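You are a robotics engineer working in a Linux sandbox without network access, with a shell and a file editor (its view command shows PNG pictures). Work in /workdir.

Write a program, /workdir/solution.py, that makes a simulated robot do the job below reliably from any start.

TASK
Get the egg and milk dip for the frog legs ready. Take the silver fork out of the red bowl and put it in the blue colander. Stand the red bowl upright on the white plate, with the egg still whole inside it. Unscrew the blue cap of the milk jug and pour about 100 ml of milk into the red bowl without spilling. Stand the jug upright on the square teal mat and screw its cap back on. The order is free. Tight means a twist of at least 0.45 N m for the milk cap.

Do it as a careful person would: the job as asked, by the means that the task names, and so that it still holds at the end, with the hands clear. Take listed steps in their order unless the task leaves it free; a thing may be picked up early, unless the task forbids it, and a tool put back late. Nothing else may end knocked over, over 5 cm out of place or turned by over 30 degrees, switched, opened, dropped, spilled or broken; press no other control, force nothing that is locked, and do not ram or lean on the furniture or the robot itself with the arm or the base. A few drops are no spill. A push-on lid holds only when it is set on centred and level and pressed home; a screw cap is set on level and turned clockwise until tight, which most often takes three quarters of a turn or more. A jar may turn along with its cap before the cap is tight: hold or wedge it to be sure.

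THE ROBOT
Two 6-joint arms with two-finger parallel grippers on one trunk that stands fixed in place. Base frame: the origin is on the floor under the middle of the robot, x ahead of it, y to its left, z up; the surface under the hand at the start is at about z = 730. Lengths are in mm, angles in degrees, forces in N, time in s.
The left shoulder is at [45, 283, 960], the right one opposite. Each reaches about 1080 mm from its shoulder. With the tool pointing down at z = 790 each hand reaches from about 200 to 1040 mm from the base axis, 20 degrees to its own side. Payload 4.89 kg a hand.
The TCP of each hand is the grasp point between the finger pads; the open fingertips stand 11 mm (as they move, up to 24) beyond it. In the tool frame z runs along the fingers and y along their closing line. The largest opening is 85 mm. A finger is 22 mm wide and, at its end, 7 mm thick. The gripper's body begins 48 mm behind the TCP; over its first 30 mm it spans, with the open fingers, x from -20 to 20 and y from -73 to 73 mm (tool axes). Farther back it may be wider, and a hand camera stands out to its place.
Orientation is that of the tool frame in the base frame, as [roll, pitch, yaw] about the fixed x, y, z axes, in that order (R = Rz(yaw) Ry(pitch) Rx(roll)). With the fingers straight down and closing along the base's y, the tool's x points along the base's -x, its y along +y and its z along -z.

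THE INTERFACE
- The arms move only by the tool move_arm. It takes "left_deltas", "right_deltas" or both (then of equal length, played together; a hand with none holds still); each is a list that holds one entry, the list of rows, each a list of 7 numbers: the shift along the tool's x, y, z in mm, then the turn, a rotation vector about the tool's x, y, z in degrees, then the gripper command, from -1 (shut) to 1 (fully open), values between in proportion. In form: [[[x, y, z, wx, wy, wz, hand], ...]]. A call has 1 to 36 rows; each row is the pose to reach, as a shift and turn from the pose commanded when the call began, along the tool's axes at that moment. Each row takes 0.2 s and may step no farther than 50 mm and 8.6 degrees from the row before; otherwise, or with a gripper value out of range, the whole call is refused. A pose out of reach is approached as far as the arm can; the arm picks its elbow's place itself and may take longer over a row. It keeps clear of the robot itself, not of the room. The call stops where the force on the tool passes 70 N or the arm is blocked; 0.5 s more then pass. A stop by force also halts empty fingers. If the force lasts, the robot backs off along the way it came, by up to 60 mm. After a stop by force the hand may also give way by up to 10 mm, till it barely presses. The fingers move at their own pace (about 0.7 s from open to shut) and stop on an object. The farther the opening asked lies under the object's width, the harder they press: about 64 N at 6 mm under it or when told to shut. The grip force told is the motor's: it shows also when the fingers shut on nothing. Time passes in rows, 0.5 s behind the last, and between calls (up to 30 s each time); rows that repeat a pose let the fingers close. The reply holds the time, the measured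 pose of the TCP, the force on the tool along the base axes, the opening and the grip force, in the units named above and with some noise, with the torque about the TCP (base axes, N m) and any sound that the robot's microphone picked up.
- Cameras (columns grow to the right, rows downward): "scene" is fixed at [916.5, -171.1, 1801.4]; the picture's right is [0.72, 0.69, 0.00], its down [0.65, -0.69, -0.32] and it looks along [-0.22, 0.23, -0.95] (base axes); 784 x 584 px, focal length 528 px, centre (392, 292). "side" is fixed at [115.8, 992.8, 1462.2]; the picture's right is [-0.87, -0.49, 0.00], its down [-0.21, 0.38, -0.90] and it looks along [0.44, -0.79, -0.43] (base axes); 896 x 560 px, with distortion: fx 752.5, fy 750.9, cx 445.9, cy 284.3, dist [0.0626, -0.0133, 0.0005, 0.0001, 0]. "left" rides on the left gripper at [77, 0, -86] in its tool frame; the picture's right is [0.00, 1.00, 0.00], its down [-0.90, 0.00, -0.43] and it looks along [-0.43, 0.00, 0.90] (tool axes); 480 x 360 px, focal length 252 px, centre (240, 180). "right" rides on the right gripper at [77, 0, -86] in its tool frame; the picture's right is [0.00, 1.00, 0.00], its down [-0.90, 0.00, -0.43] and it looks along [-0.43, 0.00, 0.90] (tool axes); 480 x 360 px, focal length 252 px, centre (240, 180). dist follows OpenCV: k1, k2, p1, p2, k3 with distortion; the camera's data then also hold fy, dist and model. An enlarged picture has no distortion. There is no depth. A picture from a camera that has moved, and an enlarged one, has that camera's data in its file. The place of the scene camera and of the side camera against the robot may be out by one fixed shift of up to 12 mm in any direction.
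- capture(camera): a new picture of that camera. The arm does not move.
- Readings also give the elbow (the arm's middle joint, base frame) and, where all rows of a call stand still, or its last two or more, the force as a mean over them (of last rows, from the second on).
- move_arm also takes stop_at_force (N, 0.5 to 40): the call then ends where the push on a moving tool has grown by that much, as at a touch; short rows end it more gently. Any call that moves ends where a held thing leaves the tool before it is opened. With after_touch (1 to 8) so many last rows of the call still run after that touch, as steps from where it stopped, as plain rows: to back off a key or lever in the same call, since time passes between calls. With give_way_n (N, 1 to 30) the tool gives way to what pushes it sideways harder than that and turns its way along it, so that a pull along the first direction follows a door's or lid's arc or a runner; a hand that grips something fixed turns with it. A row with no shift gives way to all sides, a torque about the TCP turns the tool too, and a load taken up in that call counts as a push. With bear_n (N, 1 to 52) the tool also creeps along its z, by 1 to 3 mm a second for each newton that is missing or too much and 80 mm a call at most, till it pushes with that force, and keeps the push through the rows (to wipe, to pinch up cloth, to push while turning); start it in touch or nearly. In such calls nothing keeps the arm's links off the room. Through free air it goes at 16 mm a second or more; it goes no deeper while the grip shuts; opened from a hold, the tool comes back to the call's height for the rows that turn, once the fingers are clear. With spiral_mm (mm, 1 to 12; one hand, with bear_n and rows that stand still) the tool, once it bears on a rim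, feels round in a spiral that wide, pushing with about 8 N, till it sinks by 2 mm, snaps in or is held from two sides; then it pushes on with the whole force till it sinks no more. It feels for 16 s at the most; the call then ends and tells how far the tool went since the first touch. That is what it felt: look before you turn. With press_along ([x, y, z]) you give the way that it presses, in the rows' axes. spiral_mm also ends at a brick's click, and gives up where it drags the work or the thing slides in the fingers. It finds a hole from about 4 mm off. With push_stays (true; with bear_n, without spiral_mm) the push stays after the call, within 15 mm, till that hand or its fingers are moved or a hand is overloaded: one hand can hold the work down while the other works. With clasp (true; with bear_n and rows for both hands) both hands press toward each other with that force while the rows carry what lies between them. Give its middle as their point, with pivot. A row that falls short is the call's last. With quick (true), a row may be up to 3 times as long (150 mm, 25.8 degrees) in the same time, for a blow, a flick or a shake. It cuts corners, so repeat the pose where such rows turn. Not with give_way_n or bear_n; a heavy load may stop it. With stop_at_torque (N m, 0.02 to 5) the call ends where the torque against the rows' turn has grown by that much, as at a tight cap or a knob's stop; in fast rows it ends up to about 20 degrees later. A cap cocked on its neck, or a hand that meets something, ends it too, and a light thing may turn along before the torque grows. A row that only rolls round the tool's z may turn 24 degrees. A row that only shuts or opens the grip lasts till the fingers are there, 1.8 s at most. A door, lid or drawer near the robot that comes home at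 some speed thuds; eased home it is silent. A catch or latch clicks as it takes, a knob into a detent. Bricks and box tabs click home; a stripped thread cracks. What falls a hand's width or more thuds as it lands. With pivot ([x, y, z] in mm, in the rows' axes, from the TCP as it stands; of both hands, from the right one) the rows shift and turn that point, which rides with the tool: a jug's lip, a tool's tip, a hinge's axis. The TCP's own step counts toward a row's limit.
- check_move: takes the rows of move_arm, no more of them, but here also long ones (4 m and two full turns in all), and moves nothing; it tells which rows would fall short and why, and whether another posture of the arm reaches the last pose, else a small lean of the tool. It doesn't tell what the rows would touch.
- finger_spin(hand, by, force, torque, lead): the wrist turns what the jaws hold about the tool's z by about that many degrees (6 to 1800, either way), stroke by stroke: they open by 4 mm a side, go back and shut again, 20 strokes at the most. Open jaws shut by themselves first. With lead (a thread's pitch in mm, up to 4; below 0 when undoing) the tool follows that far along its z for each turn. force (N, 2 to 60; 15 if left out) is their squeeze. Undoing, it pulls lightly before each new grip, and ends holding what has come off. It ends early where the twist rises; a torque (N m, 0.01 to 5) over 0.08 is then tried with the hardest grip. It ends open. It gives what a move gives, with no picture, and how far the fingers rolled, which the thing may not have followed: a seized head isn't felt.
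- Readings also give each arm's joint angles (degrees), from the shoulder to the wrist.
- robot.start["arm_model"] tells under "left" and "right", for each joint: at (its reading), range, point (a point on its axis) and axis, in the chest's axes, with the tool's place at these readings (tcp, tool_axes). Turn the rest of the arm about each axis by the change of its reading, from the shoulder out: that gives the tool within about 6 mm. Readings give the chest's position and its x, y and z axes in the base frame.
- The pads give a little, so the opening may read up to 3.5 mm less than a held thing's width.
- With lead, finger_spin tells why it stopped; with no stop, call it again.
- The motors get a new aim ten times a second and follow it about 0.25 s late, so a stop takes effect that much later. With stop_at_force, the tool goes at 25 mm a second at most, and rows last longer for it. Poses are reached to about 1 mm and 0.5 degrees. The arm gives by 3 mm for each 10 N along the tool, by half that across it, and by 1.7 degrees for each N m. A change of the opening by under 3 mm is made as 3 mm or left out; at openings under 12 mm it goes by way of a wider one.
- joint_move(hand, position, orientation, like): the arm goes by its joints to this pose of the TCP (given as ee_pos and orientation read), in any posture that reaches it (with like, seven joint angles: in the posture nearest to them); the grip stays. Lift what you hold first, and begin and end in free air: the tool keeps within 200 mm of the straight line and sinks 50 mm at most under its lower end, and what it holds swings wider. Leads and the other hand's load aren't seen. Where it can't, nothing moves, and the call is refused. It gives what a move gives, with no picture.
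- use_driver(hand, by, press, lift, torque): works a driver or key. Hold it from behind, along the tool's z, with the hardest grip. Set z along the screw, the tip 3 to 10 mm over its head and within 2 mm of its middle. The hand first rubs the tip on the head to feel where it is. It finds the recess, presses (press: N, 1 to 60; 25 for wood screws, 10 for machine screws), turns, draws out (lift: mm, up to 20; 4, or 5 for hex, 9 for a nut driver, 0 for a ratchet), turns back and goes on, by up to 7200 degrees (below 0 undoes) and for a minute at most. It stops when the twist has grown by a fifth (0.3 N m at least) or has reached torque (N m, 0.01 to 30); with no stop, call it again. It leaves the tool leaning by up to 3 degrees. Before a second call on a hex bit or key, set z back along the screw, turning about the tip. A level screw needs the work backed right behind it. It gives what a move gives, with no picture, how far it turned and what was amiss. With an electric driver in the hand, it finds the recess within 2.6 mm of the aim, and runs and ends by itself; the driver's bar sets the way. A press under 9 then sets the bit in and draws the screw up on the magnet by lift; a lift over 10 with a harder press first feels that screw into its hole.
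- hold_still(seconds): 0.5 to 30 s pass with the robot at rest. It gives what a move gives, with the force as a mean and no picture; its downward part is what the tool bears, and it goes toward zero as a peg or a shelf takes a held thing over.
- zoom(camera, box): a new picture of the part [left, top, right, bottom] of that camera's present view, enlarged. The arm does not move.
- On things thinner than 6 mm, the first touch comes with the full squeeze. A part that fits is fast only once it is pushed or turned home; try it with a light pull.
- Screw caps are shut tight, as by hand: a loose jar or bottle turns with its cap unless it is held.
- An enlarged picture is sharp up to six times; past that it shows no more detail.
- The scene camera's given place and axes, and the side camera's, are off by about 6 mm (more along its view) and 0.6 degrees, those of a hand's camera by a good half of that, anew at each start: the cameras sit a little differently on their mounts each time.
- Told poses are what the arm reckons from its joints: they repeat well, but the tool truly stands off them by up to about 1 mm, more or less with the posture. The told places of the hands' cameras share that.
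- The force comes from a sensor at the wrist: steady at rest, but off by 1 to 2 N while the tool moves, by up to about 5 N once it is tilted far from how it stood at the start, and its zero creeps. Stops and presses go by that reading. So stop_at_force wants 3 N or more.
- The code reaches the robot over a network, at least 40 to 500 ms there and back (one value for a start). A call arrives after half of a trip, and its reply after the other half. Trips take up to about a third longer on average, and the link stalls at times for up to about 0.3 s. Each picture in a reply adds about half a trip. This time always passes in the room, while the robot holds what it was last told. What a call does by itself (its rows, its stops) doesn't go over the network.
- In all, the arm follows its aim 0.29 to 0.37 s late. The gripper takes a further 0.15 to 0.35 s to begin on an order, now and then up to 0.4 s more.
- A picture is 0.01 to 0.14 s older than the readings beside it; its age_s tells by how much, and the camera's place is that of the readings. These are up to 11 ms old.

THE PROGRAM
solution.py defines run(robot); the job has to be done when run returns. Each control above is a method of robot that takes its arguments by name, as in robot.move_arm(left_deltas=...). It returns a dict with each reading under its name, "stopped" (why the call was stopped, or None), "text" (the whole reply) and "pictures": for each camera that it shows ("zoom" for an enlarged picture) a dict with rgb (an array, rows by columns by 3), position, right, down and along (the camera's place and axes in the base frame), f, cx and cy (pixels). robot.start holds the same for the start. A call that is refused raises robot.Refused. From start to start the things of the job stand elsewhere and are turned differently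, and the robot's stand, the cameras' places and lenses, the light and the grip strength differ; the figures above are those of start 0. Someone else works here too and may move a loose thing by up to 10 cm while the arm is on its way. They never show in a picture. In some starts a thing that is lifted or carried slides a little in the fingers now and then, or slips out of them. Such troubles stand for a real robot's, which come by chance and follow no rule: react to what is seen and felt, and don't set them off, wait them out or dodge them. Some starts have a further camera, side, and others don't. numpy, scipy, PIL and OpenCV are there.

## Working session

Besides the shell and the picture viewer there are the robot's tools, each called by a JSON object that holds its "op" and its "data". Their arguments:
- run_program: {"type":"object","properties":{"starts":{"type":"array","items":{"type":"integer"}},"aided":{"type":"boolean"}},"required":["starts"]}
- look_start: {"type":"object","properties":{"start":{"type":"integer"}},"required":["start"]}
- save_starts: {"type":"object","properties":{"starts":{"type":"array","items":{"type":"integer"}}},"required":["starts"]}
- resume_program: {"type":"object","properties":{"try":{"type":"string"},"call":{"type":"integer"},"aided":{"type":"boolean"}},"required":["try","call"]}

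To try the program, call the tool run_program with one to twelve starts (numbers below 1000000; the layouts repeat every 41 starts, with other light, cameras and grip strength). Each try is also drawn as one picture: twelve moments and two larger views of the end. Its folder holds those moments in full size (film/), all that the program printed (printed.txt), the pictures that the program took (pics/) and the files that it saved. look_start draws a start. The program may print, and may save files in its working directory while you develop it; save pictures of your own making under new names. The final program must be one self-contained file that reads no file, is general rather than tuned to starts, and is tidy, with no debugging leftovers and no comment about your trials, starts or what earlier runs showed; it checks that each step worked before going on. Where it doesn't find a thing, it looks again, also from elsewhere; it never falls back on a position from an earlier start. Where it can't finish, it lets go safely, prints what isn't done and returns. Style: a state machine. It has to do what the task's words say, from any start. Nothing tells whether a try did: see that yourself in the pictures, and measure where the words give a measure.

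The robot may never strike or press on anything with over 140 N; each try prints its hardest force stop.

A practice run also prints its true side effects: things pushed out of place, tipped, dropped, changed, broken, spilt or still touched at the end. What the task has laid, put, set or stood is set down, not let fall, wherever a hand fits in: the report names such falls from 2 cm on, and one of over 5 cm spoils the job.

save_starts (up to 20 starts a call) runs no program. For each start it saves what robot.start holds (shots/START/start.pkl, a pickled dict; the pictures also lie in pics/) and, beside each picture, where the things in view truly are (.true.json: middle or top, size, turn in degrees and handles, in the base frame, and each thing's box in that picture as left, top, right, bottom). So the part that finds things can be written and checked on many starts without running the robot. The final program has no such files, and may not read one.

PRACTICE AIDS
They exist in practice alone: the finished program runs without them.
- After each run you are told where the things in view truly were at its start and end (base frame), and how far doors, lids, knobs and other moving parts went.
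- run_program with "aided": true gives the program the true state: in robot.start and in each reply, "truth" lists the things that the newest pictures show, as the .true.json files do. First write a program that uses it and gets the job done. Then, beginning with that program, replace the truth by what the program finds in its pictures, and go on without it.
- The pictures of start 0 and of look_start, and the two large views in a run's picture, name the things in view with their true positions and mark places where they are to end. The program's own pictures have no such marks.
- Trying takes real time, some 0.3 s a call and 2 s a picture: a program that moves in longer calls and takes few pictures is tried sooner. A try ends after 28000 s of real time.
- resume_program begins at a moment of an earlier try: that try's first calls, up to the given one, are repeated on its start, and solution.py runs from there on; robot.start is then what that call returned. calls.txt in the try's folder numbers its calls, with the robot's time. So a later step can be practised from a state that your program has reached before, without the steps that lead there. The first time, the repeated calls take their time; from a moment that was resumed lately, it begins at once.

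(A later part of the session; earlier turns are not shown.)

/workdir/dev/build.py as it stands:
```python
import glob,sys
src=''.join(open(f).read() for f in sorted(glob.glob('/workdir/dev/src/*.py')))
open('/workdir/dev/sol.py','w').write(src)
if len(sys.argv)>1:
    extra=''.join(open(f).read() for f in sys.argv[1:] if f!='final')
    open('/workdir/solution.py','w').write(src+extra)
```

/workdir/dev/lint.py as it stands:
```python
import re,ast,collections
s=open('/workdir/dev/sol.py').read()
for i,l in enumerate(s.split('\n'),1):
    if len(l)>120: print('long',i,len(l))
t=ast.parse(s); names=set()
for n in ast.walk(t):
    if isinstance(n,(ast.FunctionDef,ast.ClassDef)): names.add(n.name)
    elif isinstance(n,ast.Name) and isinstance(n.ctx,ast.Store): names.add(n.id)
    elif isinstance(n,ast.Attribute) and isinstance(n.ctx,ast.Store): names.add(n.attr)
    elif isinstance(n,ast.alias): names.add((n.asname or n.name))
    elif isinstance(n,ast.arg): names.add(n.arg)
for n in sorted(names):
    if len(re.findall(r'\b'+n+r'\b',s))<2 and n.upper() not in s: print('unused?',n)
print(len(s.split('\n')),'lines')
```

```bash
cd /workdir/dev; python3 build.py final; python3 lint.py; wc -l /workdir/solution.py; sed -n 1,420p /workdir/solution.py
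```

```text
unused? __matmul__
1624 lines
1623 /workdir/solution.py
"""Egg and milk dip: bowl onto the plate, fork into the colander, milk into the bowl.

A state machine for the two-armed robot. Lengths are in mm and angles in degrees.
Things are found by fitting their known shapes to the pictures; the milk is
measured by its level on the bowl's wall.
"""
import math
from collections import Counter
from contextlib import suppress
from dataclasses import dataclass
from enum import Enum, auto
from itertools import product

import cv2
import numpy as np
from scipy.optimize import least_squares
from scipy.spatial.transform import Rotation

TABLE = 730.0
WORKTOP = ((150, -750), (1200, 750))
UP = np.array([0.0, 0.0, 1.0])


# ---------------------------------------------------------------- geometry

def unit(v):
    v = np.asarray(v, float)
    return v / np.linalg.norm(v, axis=-1, keepdims=True)


def heading(degrees):
    """Level unit vector (or vectors) at that bearing."""
    a = np.radians(degrees)
    return np.stack([np.cos(a), np.sin(a), np.zeros_like(a)], -1)


def bearing(v):
    return math.degrees(math.atan2(v[1], v[0]))


def wrap(degrees):
    return (degrees + 180.0) % 360.0 - 180.0


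def swings(step, most):
    """0, then ever wider angles to either side."""
    return np.array(sorted(np.arange(-most, most + step / 2, step), key=abs))


def combinations(*ranges):
    """Every combination of these values, as one flat array for each range."""
    return [grid.ravel() for grid in np.meshgrid(*ranges)]


def apart(a, b):
    """Distance of two points as seen from above."""
    return math.hypot(a[0] - b[0], a[1] - b[1])


def at_height(p, z):
    return np.array([p[0], p[1], z], float)


def turn(axis, degrees):
    return Rotation.from_rotvec(unit(axis) * math.radians(degrees)).as_matrix()


def tool(yaw, pitch=90.0, roll=0.0):
    """Tool axes: fingers along the bearing yaw, pitch below level; at roll 0 the camera is underneath."""
    return turn(UP, yaw) @ turn([0, 1, 0], pitch - 90) @ np.diag([-1.0, 1, -1]) @ turn(UP, roll)


@dataclass
class Pose:
    p: np.ndarray
    R: np.ndarray

    def __matmul__(self, other):
        if isinstance(other, Pose):
            return Pose(self.p + self.R @ other.p, self.R @ other.R)
        return self.p + np.asarray(other, float) @ self.R.T

    @property
    def yaw(self):
        return bearing(self.R[:, 0])

    def inverse(self):
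        return Pose(-self.R.T @ self.p, self.R.T)

    def moved(self, shift):
        return Pose(self.p + shift, self.R)

    def back(self, distance):
        return self.moved(-distance * self.R[:, 2])

    def toward(self, other, t):
        w = Rotation.from_matrix(self.R.T @ other.R).as_rotvec()
        return Pose(self.p + t * (other.p - self.p), self.R @ Rotation.from_rotvec(t * w).as_matrix())

    def gap(self, other):
        """Distance and angle to another pose."""
        return np.linalg.norm(other.p - self.p), math.degrees(Rotation.from_matrix(self.R.T @ other.R).magnitude())


SAME = Pose(np.zeros(3), np.eye(3))


def slanted(point, yaw, tilt=0.0):
    """A pose whose x points along that bearing and rises by tilt."""
    return Pose(point, turn(UP, yaw) @ turn([0, 1, 0], -tilt))


# ---------------------------------------------------------------- pictures

class View:
    """A picture with its camera."""

    def __init__(self, picture):
        self.rgb = np.asarray(picture["rgb"], np.float32)
        self.height, self.width = self.rgb.shape[:2]
        self.f = float(picture["f"])
        self.centre = np.array([picture["cx"], picture["cy"]], float) - 0.5
        u, _, vt = np.linalg.svd(np.column_stack([picture["right"], picture["down"], picture["along"]]))
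        self.pose = Pose(np.array(picture["position"], float), u @ vt)
        self.maps = {}

    def project(self, points):
        local = (np.asarray(points, float) - self.pose.p) @ self.pose.R
        return self.centre + self.f * local[..., :2] / np.maximum(local[..., 2:], 1.0)

    def on_plane(self, pixels, z):
        """Where the rays through these pixels meet the level plane at height z."""
        xy = (np.asarray(pixels, float) - self.centre) / self.f
        rays = np.concatenate([xy, np.ones_like(xy[..., :1])], -1) @ self.pose.R.T
        return self.pose.p + rays * (z - self.pose.p[2]) / np.minimum(rays[..., 2:], -1e-6)

    def scale(self, point):
        """Pixels per mm at that point."""
        return self.f / max((point - self.pose.p) @ self.pose.R[:, 2], 1.0)

    def shows(self, pixels, margin=0):
        return ((pixels >= margin) & (pixels <= np.array([self.width, self.height]) - 1 - margin)).all(-1)

    def map(self, colour):
        """How much each pixel has of that colour."""
        if colour not in self.maps:
            self.maps[colour] = colour(cv2.GaussianBlur(self.rgb, (0, 0), 0.8)).astype(np.float32)
        return self.maps[colour]

    def sample(self, colour, pixels):
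        flat = np.clip(pixels, -9, 9999).astype(np.float32).reshape(-1, pixels.shape[-2], 2)
        values = cv2.remap(self.map(colour), flat, None, cv2.INTER_LINEAR, borderMode=cv2.BORDER_REPLICATE)
        return values.reshape(pixels.shape[:-1] + values.shape[2:])

    def from_above(self, colour, grid):
        """That colour's map at a grid of points in the room, and where the picture covers the grid."""
        pixels = self.project(grid).astype(np.float32)
        return cv2.remap(self.map(colour), pixels, None, cv2.INTER_LINEAR), self.shows(pixels)


def shares(rgb):
    return np.moveaxis(rgb / (rgb.sum(-1, keepdims=True) + 25), -1, 0)


def red(rgb):
    excess = rgb[..., 0] - rgb[..., 1:].max(-1)
    return np.clip(np.minimum((excess / (rgb.sum(-1) + 25) - 0.1) / 0.22, excess / 100), 0, 1)


def blue(rgb):
    r, _, b = shares(rgb)
    return np.clip((b - r - 0.02) / 0.22, 0, 1)


def deep_blue(rgb):
    _, g, b = shares(rgb)
    return np.clip((b - g - 0.06) / 0.3, 0, 1)


def teal(rgb):
    r, g, b = shares(rgb)
    return np.clip((g - np.maximum(r, b - 0.06) - 0.01) / 0.12, 0, 1)


def white(rgb):
    r, _, b = shares(rgb)
    least = rgb.min(-1)
    return np.clip((least / max(np.percentile(least, 99), 1) - 0.4) / 0.5, 0, 1) * np.clip((0.1 + r - b) / 0.04, 0, 1)


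def dark(rgb):
    grey = cv2.morphologyEx(rgb.mean(-1), cv2.MORPH_OPEN, np.ones((5, 5)))
    return np.clip(2.4 - 2.7 * grey / max(np.percentile(grey, 95), 1), 0, 1)


def gaudy(rgb):
    return np.clip((np.ptp(shares(rgb), axis=0) - 0.08) / 0.1, 0, 1)


def milky(rgb):
    return np.clip(rgb[..., 1] / (rgb[..., 0] + 10), 0, 1)


def tinted_like(sample):
    """The colour that is about as bluish as that sample, and not much darker."""
    def colour(rgb):
        (r, _, b), (sample_r, _, sample_b) = shares(rgb), shares(sample)
        tint = np.clip(2.3 - np.abs(b - r - (sample_b - sample_r) - 0.025) / 0.035, 0, 1)
        return tint * np.clip((rgb.min(-1) / max(sample.min(), 1) - 0.4) / 0.2, 0, 1)
    return colour


def plain(rgb):
    return rgb / 255


def level_grid(low, high, z, step):
    x, y = np.meshgrid(np.arange(low[0], high[0], step), np.arange(low[1], high[1], step), indexing="ij")
    return np.stack([x, y, np.full_like(x, z)], -1)


# ---------------------------------------------------------------- finding things by their outline

def rounded(angles, squareness):
    """Radius of a rounded unit square at these angles; at squareness 2 it is a circle."""
    return np.linalg.norm(heading(angles), ord=squareness, axis=-1) ** -1.0


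def sections(profile, squareness=2, count=240):
    """Closed level curves through a profile of (radius, height)."""
    angles = np.linspace(0, 360, count, endpoint=False)
    curve = heading(angles) * rounded(angles, squareness)[:, None]
    marks = np.arange(0, len(profile) - 0.9, 0.25)
    radii, heights = (np.interp(marks, range(len(profile)), values) for values in zip(*profile))
    return [r * curve + z * UP for r, z in zip(radii, heights)]


class Shape:
    """An upright thing as level cross-sections round its foot; the first one is what shows best from above."""

    def __init__(self, name, colour, curves, squareness=2):
        self.name, self.colour, self.squareness = name, colour, squareness
        self.points = np.concatenate(curves)
        self.sides = unit(np.concatenate([np.roll(c, -1, axis=0) - np.roll(c, 1, axis=0) for c in curves]))
        self.radius, _, self.top = self.points[0]

    def outline(self, view, place):
        """Points of the outline in this view, relative to the foot, and their outward normals in the picture."""
        foot, R = place.p, place.R
        spokes = view.project(foot + self.points @ R.T)
        spokes -= spokes.mean(0)
        sector = np.floor(np.arctan2(spokes[:, 1], spokes[:, 0]) * 45 / math.pi)
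        order = np.lexsort((np.linalg.norm(spokes, axis=1), sector))
        outermost = order[np.append(np.diff(sector[order]) > 0, True)]
        points, sides = self.points[outermost] @ R.T, self.sides[outermost] @ R.T
        tangents = unit(view.project(foot + points + 0.1 * sides) - view.project(foot + points) + 1e-9)
        normals = tangents[:, ::-1] * [1, -1]
        return points, normals * np.sign(np.sum(normals * spokes[outermost], 1))[:, None]


def jug_curves():
    """The jug with its handle along x: a rounded square with one corner cut away behind the handle's bar."""
    profile = [(19, 248), (19, 227), (28.5, 212), (43, 199), (47, 175), (48.5, 140), (48.5, 120), (48.5, 8), (42, 0)]
    curves = [curve @ turn(UP, 45).T for curve in sections(profile, 4, 120)]
    for curve in curves:
        curve[:, 0] = np.minimum(curve[:, 0], np.interp(curve[0, 2], (134, 152), (62, 21)))
    return curves + [point + sections([(BAR_RADIUS, 0)], count=24)[0] for point in BAR]


BAR_RADIUS = 7.7
BAR = np.array([[np.interp(h, (135, 155, 190, 200, 208, 215), (48, 51, 50, 46, 40, 28)), 0, h]
                for h in range(140, 216, 3)])
BOWL = Shape("red bowl", red, sections([(68.5, 76), (68, 66), (66.3, 63), (62, 12.5), (52, 6)]))
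COLANDER = Shape("blue colander", blue, sections([(117, 100), (118.5, 92), (107, 87), (95, 41), (79, 23), (61, 5)]))
PLATE = Shape("white plate", white, sections([(99.6, 24)]))
MAT = Shape("teal mat", teal, sections([(62.5, 3)], 24), 24)
FORK = Shape("silver fork", plain,
             [np.array([[12.0, 8, 0], [-70, 5, 0], [-155, 11, 0], [-155, -11, 0], [-70, -5, 0], [12, -8, 0]])])
JUG = Shape("milk jug", white, jug_curves(), 4)
CAP = Shape("jug's cap", deep_blue, sections([(21.5, 250.5), (21.5, 236)]))
LOOSE_CAP = Shape("fallen cap", deep_blue, sections([(21.5, 14.5), (21.5, 0)]))
MOUTH = Shape("jug's mouth", dark, sections([(16.0, 248)]))


@dataclass
class Sighting:
    place: Pose
    score: float

    @property
    def foot(self):
        return self.place.p


def surest(sightings):
    return max(sightings, key=lambda seen: seen.score, default=Sighting(SAME, 0.0))


def edges(view, colour, pixels, normals, reach):
    """Along each normal, within reach: where the colour falls (or the plain picture changes) most, and by how much."""
    step = max(0.4, reach / 24)
    offsets = np.arange(-reach - 4 * step, reach + 4.5 * step, step)
    profile = view.sample(colour, pixels[:, None] + normals[:, None] * offsets[:, None])
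    fall = profile[:, :-6] - profile[:, 6:]
    if colour is plain:
        fall = 1.5 * np.linalg.norm(fall, axis=-1)
    peak = 1 + np.argmax(fall[:, 1:-1] * (1 - 0.3 * (offsets[4:-4] / reach) ** 2), axis=1)
    a, b, c = (fall[np.arange(len(pixels)), peak + k] for k in (-1, 0, 1))
    fine = np.clip((c - a) / np.maximum(2 * (2 * b - a - c), 1e-6), -1, 1)
    return offsets[peak + 3] + fine * step, np.maximum(b, 0) * view.shows(pixels, 2)


def fit(view, shape, place, reach=12.0, leaning=False):
    """Pulls the shape's outline onto the edges in the picture, from up to reach mm away; it may be let lean."""
    foot, R = place.p, place.R
    axes = math.radians(1) * np.diag([leaning, leaning, shape.squareness > 2])
    for share, colour in ((1.0, shape.colour), (0.6, shape.colour), (0.3, shape.colour), (0.15, plain), (0.1, plain)):
        points, normals = shape.outline(view, Pose(foot, R))
        pixels = view.project(foot + points)
        span = max(2.5, reach * share * view.scale(foot + points[0]))
        offset, strength = edges(view, colour, pixels, normals, span)
        ways = [*np.eye(3), *(np.cross(axis, points) for axis in axes)]
        slopes = np.column_stack([np.sum((view.project(foot + points + way) - pixels) * normals, 1) for way in ways])
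        step = np.zeros(6)
        for _ in range(5):
            weight = np.minimum(strength, 0.4) / (1 + ((offset - slopes @ step) / (0.3 * span)) ** 2)
            step = np.linalg.solve(slopes.T @ (slopes * weight[:, None]) + np.diag([0.02, 0.02, 0.02, 1, 1, 0.02]),
                                   slopes.T @ (offset * weight))
        foot = foot + np.clip(step[:3], -3 * reach, 3 * reach)
        R = Rotation.from_rotvec(step[3:], degrees=True).as_matrix() @ R
    near = np.abs(offset - slopes @ step) < max(1.0, 0.02 * shape.radius * view.scale(foot))
    inside = view.sample(shape.colour, pixels - normals * max(2.0, 3.0 * view.scale(foot)))
    return Sighting(Pose(foot, R), float(np.mean(near * np.minimum(strength / 0.15, 1) * np.minimum(inside / 0.4, 1))))


def grounded(view, shape, seen, heights):
    """The sighting slid along its line of sight into that range of heights; it is void if its size belies that."""
    top = seen.foot + shape.top * UP
    slid = view.on_plane(view.project(top), np.clip(seen.foot[2], min(heights), max(heights)) + shape.top)
    leeway = 0.05 + 0.7 / (shape.radius * view.scale(top))
    sized = np.linalg.norm(slid - top) < leeway * np.linalg.norm(top - view.pose.p)
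    return Sighting(seen.place.moved(slid - top), seen.score * sized)


def find(view, shape, heights, near=None, within=170.0):
    """The best match of the shape with its foot at or between these heights, round near or over the whole table."""
    step = shape.radius / 14
    reach = within + shape.radius
    low, high = WORKTOP if near is None else (near[:2] - reach, near[:2] + reach)
    x, y = np.mgrid[-24:25, -24:25] * step
    peaks = []
    for z in heights:
        grid = level_grid(low, high, z + shape.top, step)
        colour, seen = view.from_above(shape.colour, grid)
        for yaw in (np.arange(0.0, 90.0, 15.0) if shape.squareness > 2 else [0.0]):
            size = np.hypot(x, y) / shape.radius / rounded(np.degrees(np.arctan2(y, x)) - yaw, shape.squareness)
            inner, outer = (size > 0.72) & (size < 0.98), (size > 1.02) & (size < 1.2)
            ring = inner / inner.sum() - outer / outer.sum()
            match = cv2.filter2D(colour * seen, -1, ring, borderType=cv2.BORDER_CONSTANT)
            tips = np.argwhere((match == cv2.dilate(match, np.ones((15, 15)))) & (match > 0.12))
            peaks += [(match[i, j], slanted(grid[i, j] - shape.top * UP, yaw)) for i, j in tips]
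    peaks.sort(key=lambda peak: -peak[0])
    return surest(grounded(view, shape, fit(view, shape, place, max(0.2 * shape.radius, 6)), heights)
                  for _, place in peaks[:6])


def calibrate(views, points, z):
    """From where one point at height z seemed to be in several views: the camera's mount, the point and the misfit."""
    seemed = np.array([view.pose.inverse() @ point for view, point in zip(views, points)])

    def mount(values):
        return Pose(values[:3], Rotation.from_rotvec(values[3:6], degrees=True).as_matrix())

    def misfit(values):
        seen = np.array([(view.pose @ mount(values)).inverse() @ at_height(values[6:], z) for view in views])
        return np.column_stack([(seen / seen[:, 2:] * seemed[:, 2:] - seemed)[:, :2], (seen - seemed)[:, 2] / 3])

    start = np.append(np.zeros(6), np.mean(points, axis=0)[:2])
    spread = np.array([3.0, 3.0, 5.0, 0.35, 0.35, 0.35])
    values = least_squares(lambda v: np.append(misfit(v) / 0.5, v[:6] / spread), start).x
    return mount(values), at_height(values[6:], z), np.abs(misfit(values)).max()


# ---------------------------------------------------------------- the jug's handle, the fork, the egg and the milk

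FORK_TILT = 34.0
HANDLE = np.array([50.0, 0.0, 182.0])


def jug_match(view, jug):
    """How well the picture's edges match the outline of the jug in that pose and the two sides of its handle's bar."""
    scale = view.scale(jug @ (180 * UP))

    def edged(points, normals, full):
        offset, strength = edges(view, plain, view.project(points), normals, 3 * scale)
        return np.minimum(strength / full, 1) / (1 + (offset / scale / 2) ** 2)

    bar = jug @ BAR
    across = BAR_RADIUS * unit(np.cross(np.gradient(bar, axis=0), bar - view.pose.p))
    normals = unit(view.project(bar + across) - view.project(bar))
    sides = np.minimum(edged(bar + across, normals, 0.08), edged(bar - across, normals, 0.08))
    points, normals = JUG.outline(view, jug)
    return edged(jug.p + points, normals, 0.25).mean() + 0.5 * sides.mean()


def handle_bearing(view, foot):
    """Which way the standing jug's handle points; None if that is unclear."""
    yaws = np.arange(-180.0, 180.0, 2.0)
    scores = np.array([jug_match(view, slanted(foot, yaw)) for yaw in yaws])
    best = yaws[np.argmax(scores)]
    return best if scores.max() > 0.08 + scores[np.abs(wrap(yaws - best)) > 25].max() else None


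def jug_in_fingers(view, jug):
    """A sighting of the jug that hangs by its handle, seen from the side, in case it has swung or slid down."""
    body = jug @ np.column_stack(combinations((-20, 0, 20), (-20, 0, 20), range(10, 110, 10)))
    colour = tinted_like(255 * np.median(view.sample(plain, view.project(body)), axis=0))
    margins = np.array([2.0, 5.0, 8.0])[:, None, None] * view.scale(jug @ HANDLE)

    def sighting(change):
```

```bash
sed -n 420,860p /workdir/solution.py
```

```text
    def sighting(change):
        swing, out, slide = change
        place = jug @ slanted(HANDLE, 0.0, swing) @ SAME.moved([out, 0.0, -slide] - HANDLE)
        points, normals = JUG.outline(view, place)
        pixels = view.project(place.p + points)
        inside, outside = (view.sample(colour, pixels + side * margins * normals).mean(0) for side in (-1, 1))
        contrast = np.average(inside - outside, weights=np.linalg.norm(np.gradient(pixels, axis=0), axis=1))
        doubt = min(np.abs(change) @ [0.002, 0.008, 0.003], 0.1)
        return Sighting(place, (contrast + jug_match(view, place) / 2 - doubt) / 1.5)

    changes = product(swings(3, 24), range(-8, 17, 8), range(-12, 67, 6))
    rough = max(changes, key=lambda change: sighting(change).score)
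    return surest(sighting(np.add(rough, fine)) for fine in product(swings(1, 2), swings(2, 4), swings(2, 4)))


def bowl_in_fingers(view, bowl):
    """A sighting of the bowl that hangs by its rim, in case it has slid down in the fingers and sags."""
    return surest(fit(view, BOWL, bowl.moved(-slide * UP), 15.0, leaning=True) for slide in (0, 15, 30))


def cap_in_fingers(view, cap):
    """A sighting of the cap that is held from above, in case it has slid up between the fingers."""
    return surest(fit(view, CAP, cap.moved(slide * UP), 15.0) for slide in (0, 15, 30))


def cap_on_neck(view, jug):
    """Whether the cap lies on the standing jug, level or not."""
    return view.sample(deep_blue, view.project(jug + sections([(10.0, CAP.top)])[0])).mean() > 0.15


def fork_along(view, colour, points, bearings, tilt):
    """Of the lines through these points, the one where the fork's handle stands out and hides that colour; or None."""
    outward = heading(bearings) * math.cos(math.radians(tilt)) + UP * math.sin(math.radians(tilt))
    marks = np.linspace(-45, 20, 22)
    middle = points[:, None] + outward[:, None] * marks[:, None]
    half = np.interp(marks, (-45, 20), (5.0, 7.0))[:, None] * heading(bearings + 90)[:, None]
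    a, b, c, d = (view.sample(plain, view.project(middle + share * half)) for share in (-1.5, -0.5, 0.5, 1.5))
    left, across, right = (np.linalg.norm(step, axis=-1) for step in (a - b, b - c, c - d))
    contrast = np.clip((np.minimum(left, right) - across) / 0.1, 0, 1)
    scores = np.mean(contrast * (1 - view.sample(colour, view.project(middle))), axis=1)
    if scores.max() < 0.3:
        return None
    best = (scores > 0.85 * scores.max()) & (np.linalg.norm(points - points[np.argmax(scores)], axis=1) < 10)
    return slanted(points[best].mean(0), bearing(outward[best].mean(0)), tilt)


def fork_in_bowl(view, bowl):
    """The fork's pose where it leans on the bowl's rim, with x toward the end of its handle; or None."""
    rim, skew = combinations(np.arange(0.0, 360.0, 1.0), np.arange(-40.0, 41.0, 2.5))
    return fork_along(view, red, bowl + 67 * heading(rim) + 79 * UP, rim + skew, FORK_TILT)


def fork_in_colander(view, colander):
    """The pose of the fork's handle where it lies in the colander; or None."""
    out, rim, skew = combinations((40.0, 55.0), np.arange(0.0, 360.0, 2.0), np.arange(-45.0, 46.0, 3.0))
    return fork_along(view, blue, colander + out[:, None] * heading(rim) + 30 * UP, rim + skew, 0.0)


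def fork_fallen(before, view):
    """The middle of a bar of the fork's size that shows now and didn't before, with x along it; or None."""
    grid = level_grid(*WORKTOP, TABLE + 30, 3.0)
    change = np.linalg.norm(view.from_above(plain, grid)[0] - before.from_above(plain, grid)[0], axis=-1)
    offsets = level_grid((-90, -90), (91, 91), 0.0, 3.0)
    matches = []
    for yaw in np.arange(0.0, 180.0, 4.0):
        along, across = np.abs(offsets @ heading(yaw)), np.abs(offsets @ heading(yaw + 90))
        bar, flanks = (along < 85) & (across < 5), (along < 85) & (np.abs(across - 22) < 7)
        match = cv2.filter2D(np.minimum(change / 0.15, 1), -1, bar / bar.sum() - 1.3 * flanks / flanks.sum())
        matches.append((match.max(), slanted(grid[np.unravel_index(np.argmax(match), match.shape)], yaw)))
    score, middle = max(matches, key=lambda entry: entry[0])
    return middle if score > 0.25 else None


def fork_near(view, middle):
    """The middle of the lying fork as a close view shows it, given about where it is; or None."""
    out, aside, skew = combinations((-50.0, 50.0), np.arange(-40.0, 40.0), np.arange(-12.0, 13.0, 2.0))
    points = middle @ np.column_stack([out, aside, 0 * out])
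    handle = fork_along(view, gaudy, points, middle.yaw + skew + 180 * (out < 0), 0.0)
    return None if handle is None else handle @ SAME.moved([-50.0, 0.0, 0.0])


def egg_in_bowl(view, bowl):
    """Where the egg lies in the bowl, seen from above before there is milk; or None."""
    grid = level_grid(bowl - 62, bowl + 62, bowl[2] + 27, 2.0)
    pale = (view.from_above(milky, grid)[0] > 0.55) & (np.linalg.norm(grid[..., :2] - bowl[:2], axis=-1) < 60)
    depth = 2.0 * cv2.distanceTransform(pale.astype(np.uint8), cv2.DIST_L2, 3)
    return grid[np.unravel_index(np.argmax(depth), depth.shape)] if depth.max() > 14 else None


def milk_level(view, bowl):
    """How high over the bowl's foot the milk stands on the far wall; 0 where there is no pool."""
    far = heading(bearing(bowl - view.pose.p) + np.arange(-56.0, 57.0, 2.0))[:, None]
    heights = np.arange(45.0, -4.0, -0.2)
    wall = np.interp(heights, (5, 76), (53.5, 64.5))[:, None] * far + heights[:, None] * UP
    pale = view.sample(milky, view.project(bowl + wall))
    rise = pale[:, 10:] - pale[:, :-10]
    pooled = np.minimum.accumulate(cv2.blur(pale, (15, 1))[:, ::-1], axis=1)[:, ::-1][:, 10:] > 0.4
    at = np.argmax(rise * pooled, axis=1)
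    levels = np.where((rise * pooled).max(1) > 0.2, heights[at + 5], 0.0)
    return float(np.percentile(levels, 40))


# ---------------------------------------------------------------- the arms

CAMERA = Pose(np.array([77.0, 0.0, -86.0]), turn([0, 1, 0], -25.46) @ turn(UP, 90))
JOINT_RANGE = np.array([(-170, 170), (-95, 112), (12, 164), (-66, 273), (15, 165), (-175, 175), (-90, 56)])
TRUNK = (np.zeros(3), 60.0, 2000.0)
BASE = (np.array([-3000.0, 0.0, 0.0]), 3180.0, 830.0)
CRUISE = 1090.0
WIDE_OPEN = 85.0


class Trouble(Exception):
    """A step went wrong; looking again and retrying may mend it."""


class Blocked(Trouble):
    """An arm didn't get where it was sent; another pose may do."""


def posture(side, pose):
    """The arm's angles in that pose and its body as balls (x, y, z, radius); None out of reach.

    The angles are those of the six joints, then that by which the hand stands off the arm's plane.
    """
    x, y, z = pose.R.T
    shoulder, hand = np.array([60.0, 420.0 * side, 960.0]), pose.p - 242 * z
    if apart(hand, shoulder) < 134:
        return None
    off = math.asin(134 / apart(hand, shoulder))
    swing = bearing(hand - shoulder) + side * math.degrees(off)
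    ahead, inward = heading(swing), -side * heading(swing + 90)
    lean = math.atan2(-z @ ahead, -z[2])
    link = math.cos(lean) * ahead - math.sin(lean) * UP
    wrist = hand - 100 * link - 134 * inward
    out, high = (wrist - shoulder) @ ahead, wrist[2] - shoulder[2]
    cosine = (out ** 2 + high ** 2 - 425 ** 2 - 392 ** 2) / (2 * 425 * 392)
    if abs(cosine) > 1:
        return None
    bend = math.acos(cosine)
    lift = math.atan2(out, high) - math.atan2(392 * math.sin(bend), 425 + 392 * cosine)
    roll = -side * math.atan2(x @ np.cross(link, z), -x @ link)
    twist = math.acos(np.clip(z @ inward, -1, 1))
    joints = np.array([-side * swing, *np.degrees([lift, bend, lift + bend - lean, twist, roll, off])])
    elbow = shoulder + 425 * (math.sin(lift) * ahead + math.cos(lift) * UP)
    parts = [(shoulder + 138 * inward, elbow + 138 * inward, 60, 7),
             (elbow, wrist, 52, 8),
             (wrist, wrist + 190 * inward, 48, 5),
             (hand - 100 * link, hand + 20 * link, 48, 4),
             (hand - 20 * z, pose.p - 100 * z, 44, 5),
             (pose.p - 60 * z - 45 * y, pose.p - 60 * z + 45 * y, 26, 3),
             (pose @ CAMERA.p, pose @ CAMERA.p - 15 * z, 28, 2),
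             (pose.p - 20 * z, pose.p, 22, 2)]
    return joints, np.concatenate([np.column_stack([np.linspace(a, b, n), np.full(n, r)]) for a, b, r, n in parts])


def between(balls, others):
    """The narrowest gap between two sets of balls."""
    return np.min(np.linalg.norm(balls[:, None, :3] - others[:, :3], axis=2) - balls[:, 3:] - others[:, 3])


def beside(balls, foot, radius, height):
    """The narrowest gap between the balls and an upright cylinder."""
    gaps = np.array([np.linalg.norm(balls[:, :2] - foot[:2], axis=1) - radius, balls[:, 2] - foot[2] - height])
    return np.min(np.linalg.norm(np.maximum(gaps, 0), axis=0) + np.minimum(gaps.max(0), 0) - balls[:, 3])


def aimed(target, yaw, pitch, distance):
    """The tool pose from which the camera sees the target clear of the fingers, along that bearing and pitch."""
    sight = tool(yaw, pitch)
    R = sight @ turn([0, 1, 0], 8.0)
    return Pose(target - distance * sight[:, 2] - R @ CAMERA.p, R)


def line(start, goal, spin=0.0, bulge=0.0):
    """The way between two poses as a function of 0..1; it may spin further about the tool's z, and bulge forward."""
    def way(t):
        return start.toward(goal, t).moved([4 * bulge * t * (1 - t), 0, 0]) @ Pose(np.zeros(3), turn(UP, spin * t))
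    return way


def through(poses):
    """The way through these poses, straight from each to the next."""
    def way(t):
        leg = min(int(t * (len(poses) - 1)), len(poses) - 2)
        return poses[leg].toward(poses[leg + 1], t * (len(poses) - 1) - leg)
    return way


def steps(way, count=13):
    return [way(t) for t in np.linspace(0, 1, count)]


class Link:
    """The robot's controls, keeping the newest readings."""

    def __init__(self, robot):
        self.robot = robot
        self.readings = dict(robot.start)

    def call(self, control, **arguments):
        try:
            reply = getattr(self.robot, control)(**arguments)
        except self.robot.Refused as refusal:
            raise Blocked(f"{control} was refused: {refusal}") from refusal
        self.readings.update(reply)
        return reply

    def wait(self, seconds):
        self.call("hold_still", seconds=seconds)


class Camera:
    """A camera; mount is its true place relative to the told one."""

    def __init__(self, link, name):
        self.link, self.name = link, name
        self.mount = SAME
        self.whole = self.look()

    def placed(self, told):
        return told @ self.mount

    def view(self, picture):
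        view = View(picture)
        view.pose = self.placed(view.pose)
        return view

    def look(self):
        return self.view(self.link.call("capture", camera=self.name)["pictures"][self.name])

    def zoom(self, point, radius):
        """An enlarged picture of what lies within radius of the point."""
        size = np.array([self.whole.width, self.whole.height])
        half = size / 2 * np.clip(2 * radius * self.whole.scale(point) / size[1], 1 / 6, 1)
        middle = np.clip(self.whole.project(point), half, size - half)
        box = np.round([*(middle - half), *(middle + half)]).astype(int).tolist()
        return self.view(self.link.call("zoom", camera=self.name, box=box)["pictures"]["zoom"])


class Arm(Camera):
    """An arm with its gripper and its camera; side is 1 on the left and -1 on the right."""

    def __init__(self, link, name, side):
        super().__init__(link, name)
        self.side = side
        self.opening = self.width
        self.load = None
        self.load_width = 0.0
        self.grasp = self.taken_from = SAME

    @property
    def pose(self):
        readings = self.link.readings
        return Pose(np.array(readings[self.name + "_ee_pos"], float),
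                    Rotation.from_euler("xyz", readings[self.name + "_orientation"], degrees=True).as_matrix())

    @property
    def width(self):
        return self.link.readings[self.name + "_grip_width"]

    @property
    def rest(self):
        return Pose(np.array([360.0, 520.0 * self.side, 1170.0]), tool(30.0 * self.side))

    def facing(self, point):
        """The bearing along which the arm reaches that point with a straight wrist."""
        out = point[:2] - [60.0, 420.0 * self.side]
        return bearing(out) + self.side * math.degrees(math.asin(134 / max(np.linalg.norm(out), 200)))

    def placed(self, told):
        return Pose(self.pose.p, told.R @ CAMERA.R.T) @ CAMERA @ self.mount

    def zoom(self, point, radius):
        self.whole.pose = self.pose @ CAMERA @ self.mount
        return super().zoom(point, radius)

    def play(self, poses, **options):
        """One call through these poses; tells why it stopped, if it did."""
        here = self.pose.inverse()
        moves = [here @ pose for pose in poses]
        hand = float(np.clip(2 * self.opening / WIDE_OPEN - 1, -1, 1))
        rows = [[*move.p.tolist(), *Rotation.from_matrix(move.R).as_rotvec(degrees=True).tolist(), hand]
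                for move in moves]
        stopped = self.link.call("move_arm", **{self.name + "_deltas": [rows]}, **options)["stopped"]
        if self.load is not None and not self.holds():
            raise Trouble(f"the {self.load.name} slipped out of the fingers")
        return stopped

    def follow(self, way, speed=200.0):
        """Moves along a way, easing in and out, at up to speed mm/s and a sixth as many degrees a second."""
        marks, poses = np.linspace(0, 1, 41), steps(way, 41)
        gaps = np.array([a.gap(b) for a, b in zip(poses, poses[1:])])
        effort = np.append(0, np.cumsum(np.maximum(gaps[:, 0], 6 * gaps[:, 1]) / (0.2 * speed) + 1e-9))
        calls = math.ceil(effort[-1] / 30)
        rows = math.ceil(effort[-1] / calls) + 3
        progress = np.cumsum(np.minimum(np.minimum(np.arange(rows) + 1, rows - np.arange(rows)), 4))
        for call in range(calls):
            shares = np.interp((call + progress / progress[-1]) / calls * effort[-1], effort, marks)
            stopped = self.play([way(share) for share in (*shares, shares[-1])])
            if stopped:
                raise Blocked(f"the {self.name} arm was stopped: {stopped}")
        distance, angle = self.pose.gap(way(1.0))
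        if distance > 8 or angle > 4:
            raise Blocked(f"the {self.name} arm fell short by {distance:.0f} mm and {angle:.0f} degrees")

    def go(self, goal, speed=200.0):
        self.follow(line(self.pose, goal), speed)

    def feel(self, goal, force, step=3.0):
        """Moves slowly toward the goal till something pushes back; tells how far short of it that was."""
        rows = int(np.clip(self.pose.gap(goal)[0] / step, 2, 36))
        stopped = self.play(steps(line(self.pose, goal), rows + 1)[1:], stop_at_force=force)
        return self.pose.gap(goal)[0] if stopped else 0.0

    def reach(self, goal, opening):
        """Brings the fingers, that far open, round what they are to take, gently over the last stretch."""
        self.opening = opening
        self.go(goal.back(55.0), 100.0)
        if self.feel(goal, 5.0, 4.0) > 4:
            raise Trouble("the fingers met something on their way in")

    def grip(self, opening):
        self.opening = opening
        self.play([self.pose] * 3)

    def take(self, shape, place, width):
        """Shuts on the thing at that place, which is to be that wide between the fingers."""
        self.grip(0.0)
        if abs(self.width - width) > 2 + 0.1 * width:
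            raise Trouble(f"the fingers shut to {self.width:.0f} mm and missed the {shape.name}")
        self.load, self.load_width = shape, self.width
        self.grasp, self.taken_from = self.pose.inverse() @ place, place
        if shape is CAP:
            self.grip(self.width - 3.5)  # told to shut, the fingertips would curl over a cap that slides inward

    def holds(self):
        pressing = self.link.readings[self.name + "_gripper_force"] > 4
        return self.load is not None and pressing and self.width > 0.5 * self.load_width

    @property
    def place(self):
        """The load's pose."""
        return self.pose @ self.grasp

    def putting(self, place):
        """The tool pose that brings the load to that place."""
        return place @ self.grasp.inverse()

    def believe(self, seen):
        """Takes the load to sit in the fingers as it was seen, if the sighting is good; tells whether it is."""
        good = seen.score > 0.4
        if good:
            self.grasp = self.pose.inverse() @ seen.place
        return good

    def lower(self, place, force):
        """Sets the load down at that place by touch; tells how much higher than expected it came to rest."""
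        self.go(self.putting(place.moved(28 * UP)), 80.0)
        if not self.feel(self.putting(place.moved(-30 * UP)), force, 2.0):
            raise Trouble(f"nothing is to be felt under the {self.load.name}")
        return self.place.p[2] - place.p[2]

    def wriggle(self):
        """Feels round in a small spiral till the load sinks off the rim that it bears on."""
        self.play([self.pose] * 3, bear_n=6.0, spiral_mm=4.0)

    def spin(self, **options):
        """Turns what is between the jaws stroke by stroke; tells why that ended and how far the fingers rolled."""
        reply = self.link.call("finger_spin", hand=self.name, **options)
        self.opening = self.width
        return reply["stopped"] or "no stop", abs(reply["fingers rolled"])

    def let_go(self, opening):
        self.load = None
        self.grip(opening)

    def leave(self, opening, distance=75.0):
        """Lets go and draws straight back."""
        self.let_go(opening)
        self.go(self.pose.back(distance), 100.0)

    def balls(self, pose):
        """The arm with its load as balls, in that pose."""
        found = posture(self.side, pose)
        balls = found[1] if found else np.append(pose.p, 100.0)[None]
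        if self.load is None:
            return balls
        points = (pose @ self.grasp) @ self.load.points[::len(self.load.points) // 150 + 1]
        return np.vstack([balls, np.column_stack([points, np.zeros(len(points))])])

    def slack(self, poses):
        """The least that any joint has left to its limit on a way through these poses, in degrees."""
        postures = [posture(self.side, pose) for pose in poses]
        if any(found is None for found in postures):
            return -math.inf
        joints = np.array([found[0] for found in postures])
        if np.abs(np.diff(joints, axis=0)).max(initial=0) > 150:
            return -math.inf
        return np.minimum(joints - JOINT_RANGE[:, 0], JOINT_RANGE[:, 1] - joints).min()

    def route(self, goal, height=CRUISE):
        """Three ways that suit the joints and pass the trunk: up to that height, across, and down to the goal."""
        start, end = self.raised(self.pose, height), self.raised(goal, height)
        spins = (0.0,) if self.load in (BOWL, JUG) else (0.0, 360.0, -360.0)
        ways = [line(start, end, spin, bulge) for spin in spins for bulge in (0.0, 80.0, 160.0)]
        ways = [way for way in ways if self.slack(steps(way)) > 2] or ways[:1]
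        clear = (way for way in ways if all(beside(self.balls(pose), *TRUNK) > 25 for pose in steps(way)))
        return line(self.pose, start), next(clear, ways[0]), line(end, goal)

    def travel(self, goal, speed=230.0, height=CRUISE):
        if max(self.pose.gap(goal)) < 3:
            return
        if self.load is None:
            self.opening = WIDE_OPEN
        for way in self.route(goal, height):
            if max(way(0.0).gap(way(0.5))) > 0.5:
                self.follow(way, speed)

    def raised(self, pose, height):
        """The pose at about that height or above, drawn in toward the shoulder as far as the reach demands."""
        if pose.p[2] > height - 25:
            return pose
        high = Pose(at_height(pose.p, height), pose.R)
        inward = unit([60.0 - pose.p[0], 420.0 * self.side - pose.p[1], 0.0])
        nearer = (high.moved(distance * inward) for distance in range(0, 100, 10))
        return next((option for option in nearer if self.slack([option]) > 0), high)


# ---------------------------------------------------------------- the table and what stands on it

MAT_TOP = TABLE + 4
PLATE_WELL = TABLE + 6
HEIGHTS = {BOWL: (TABLE, TABLE + 50, TABLE + 100, TABLE + 150), COLANDER: (TABLE,), PLATE: (TABLE,), MAT: (TABLE,),
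           CAP: (TABLE, MAT_TOP + 4), MOUTH: (TABLE, MAT_TOP), LOOSE_CAP: (TABLE, TABLE + 10)}
SURE = {BOWL: 0.5, COLANDER: 0.5, PLATE: 0.45, MAT: 0.3, CAP: 0.5, MOUTH: 0.55, LOOSE_CAP: 0.5}


class Cell:
    """Keeps track of where things stand, and picks poses and viewpoints that leave the arms room."""
```

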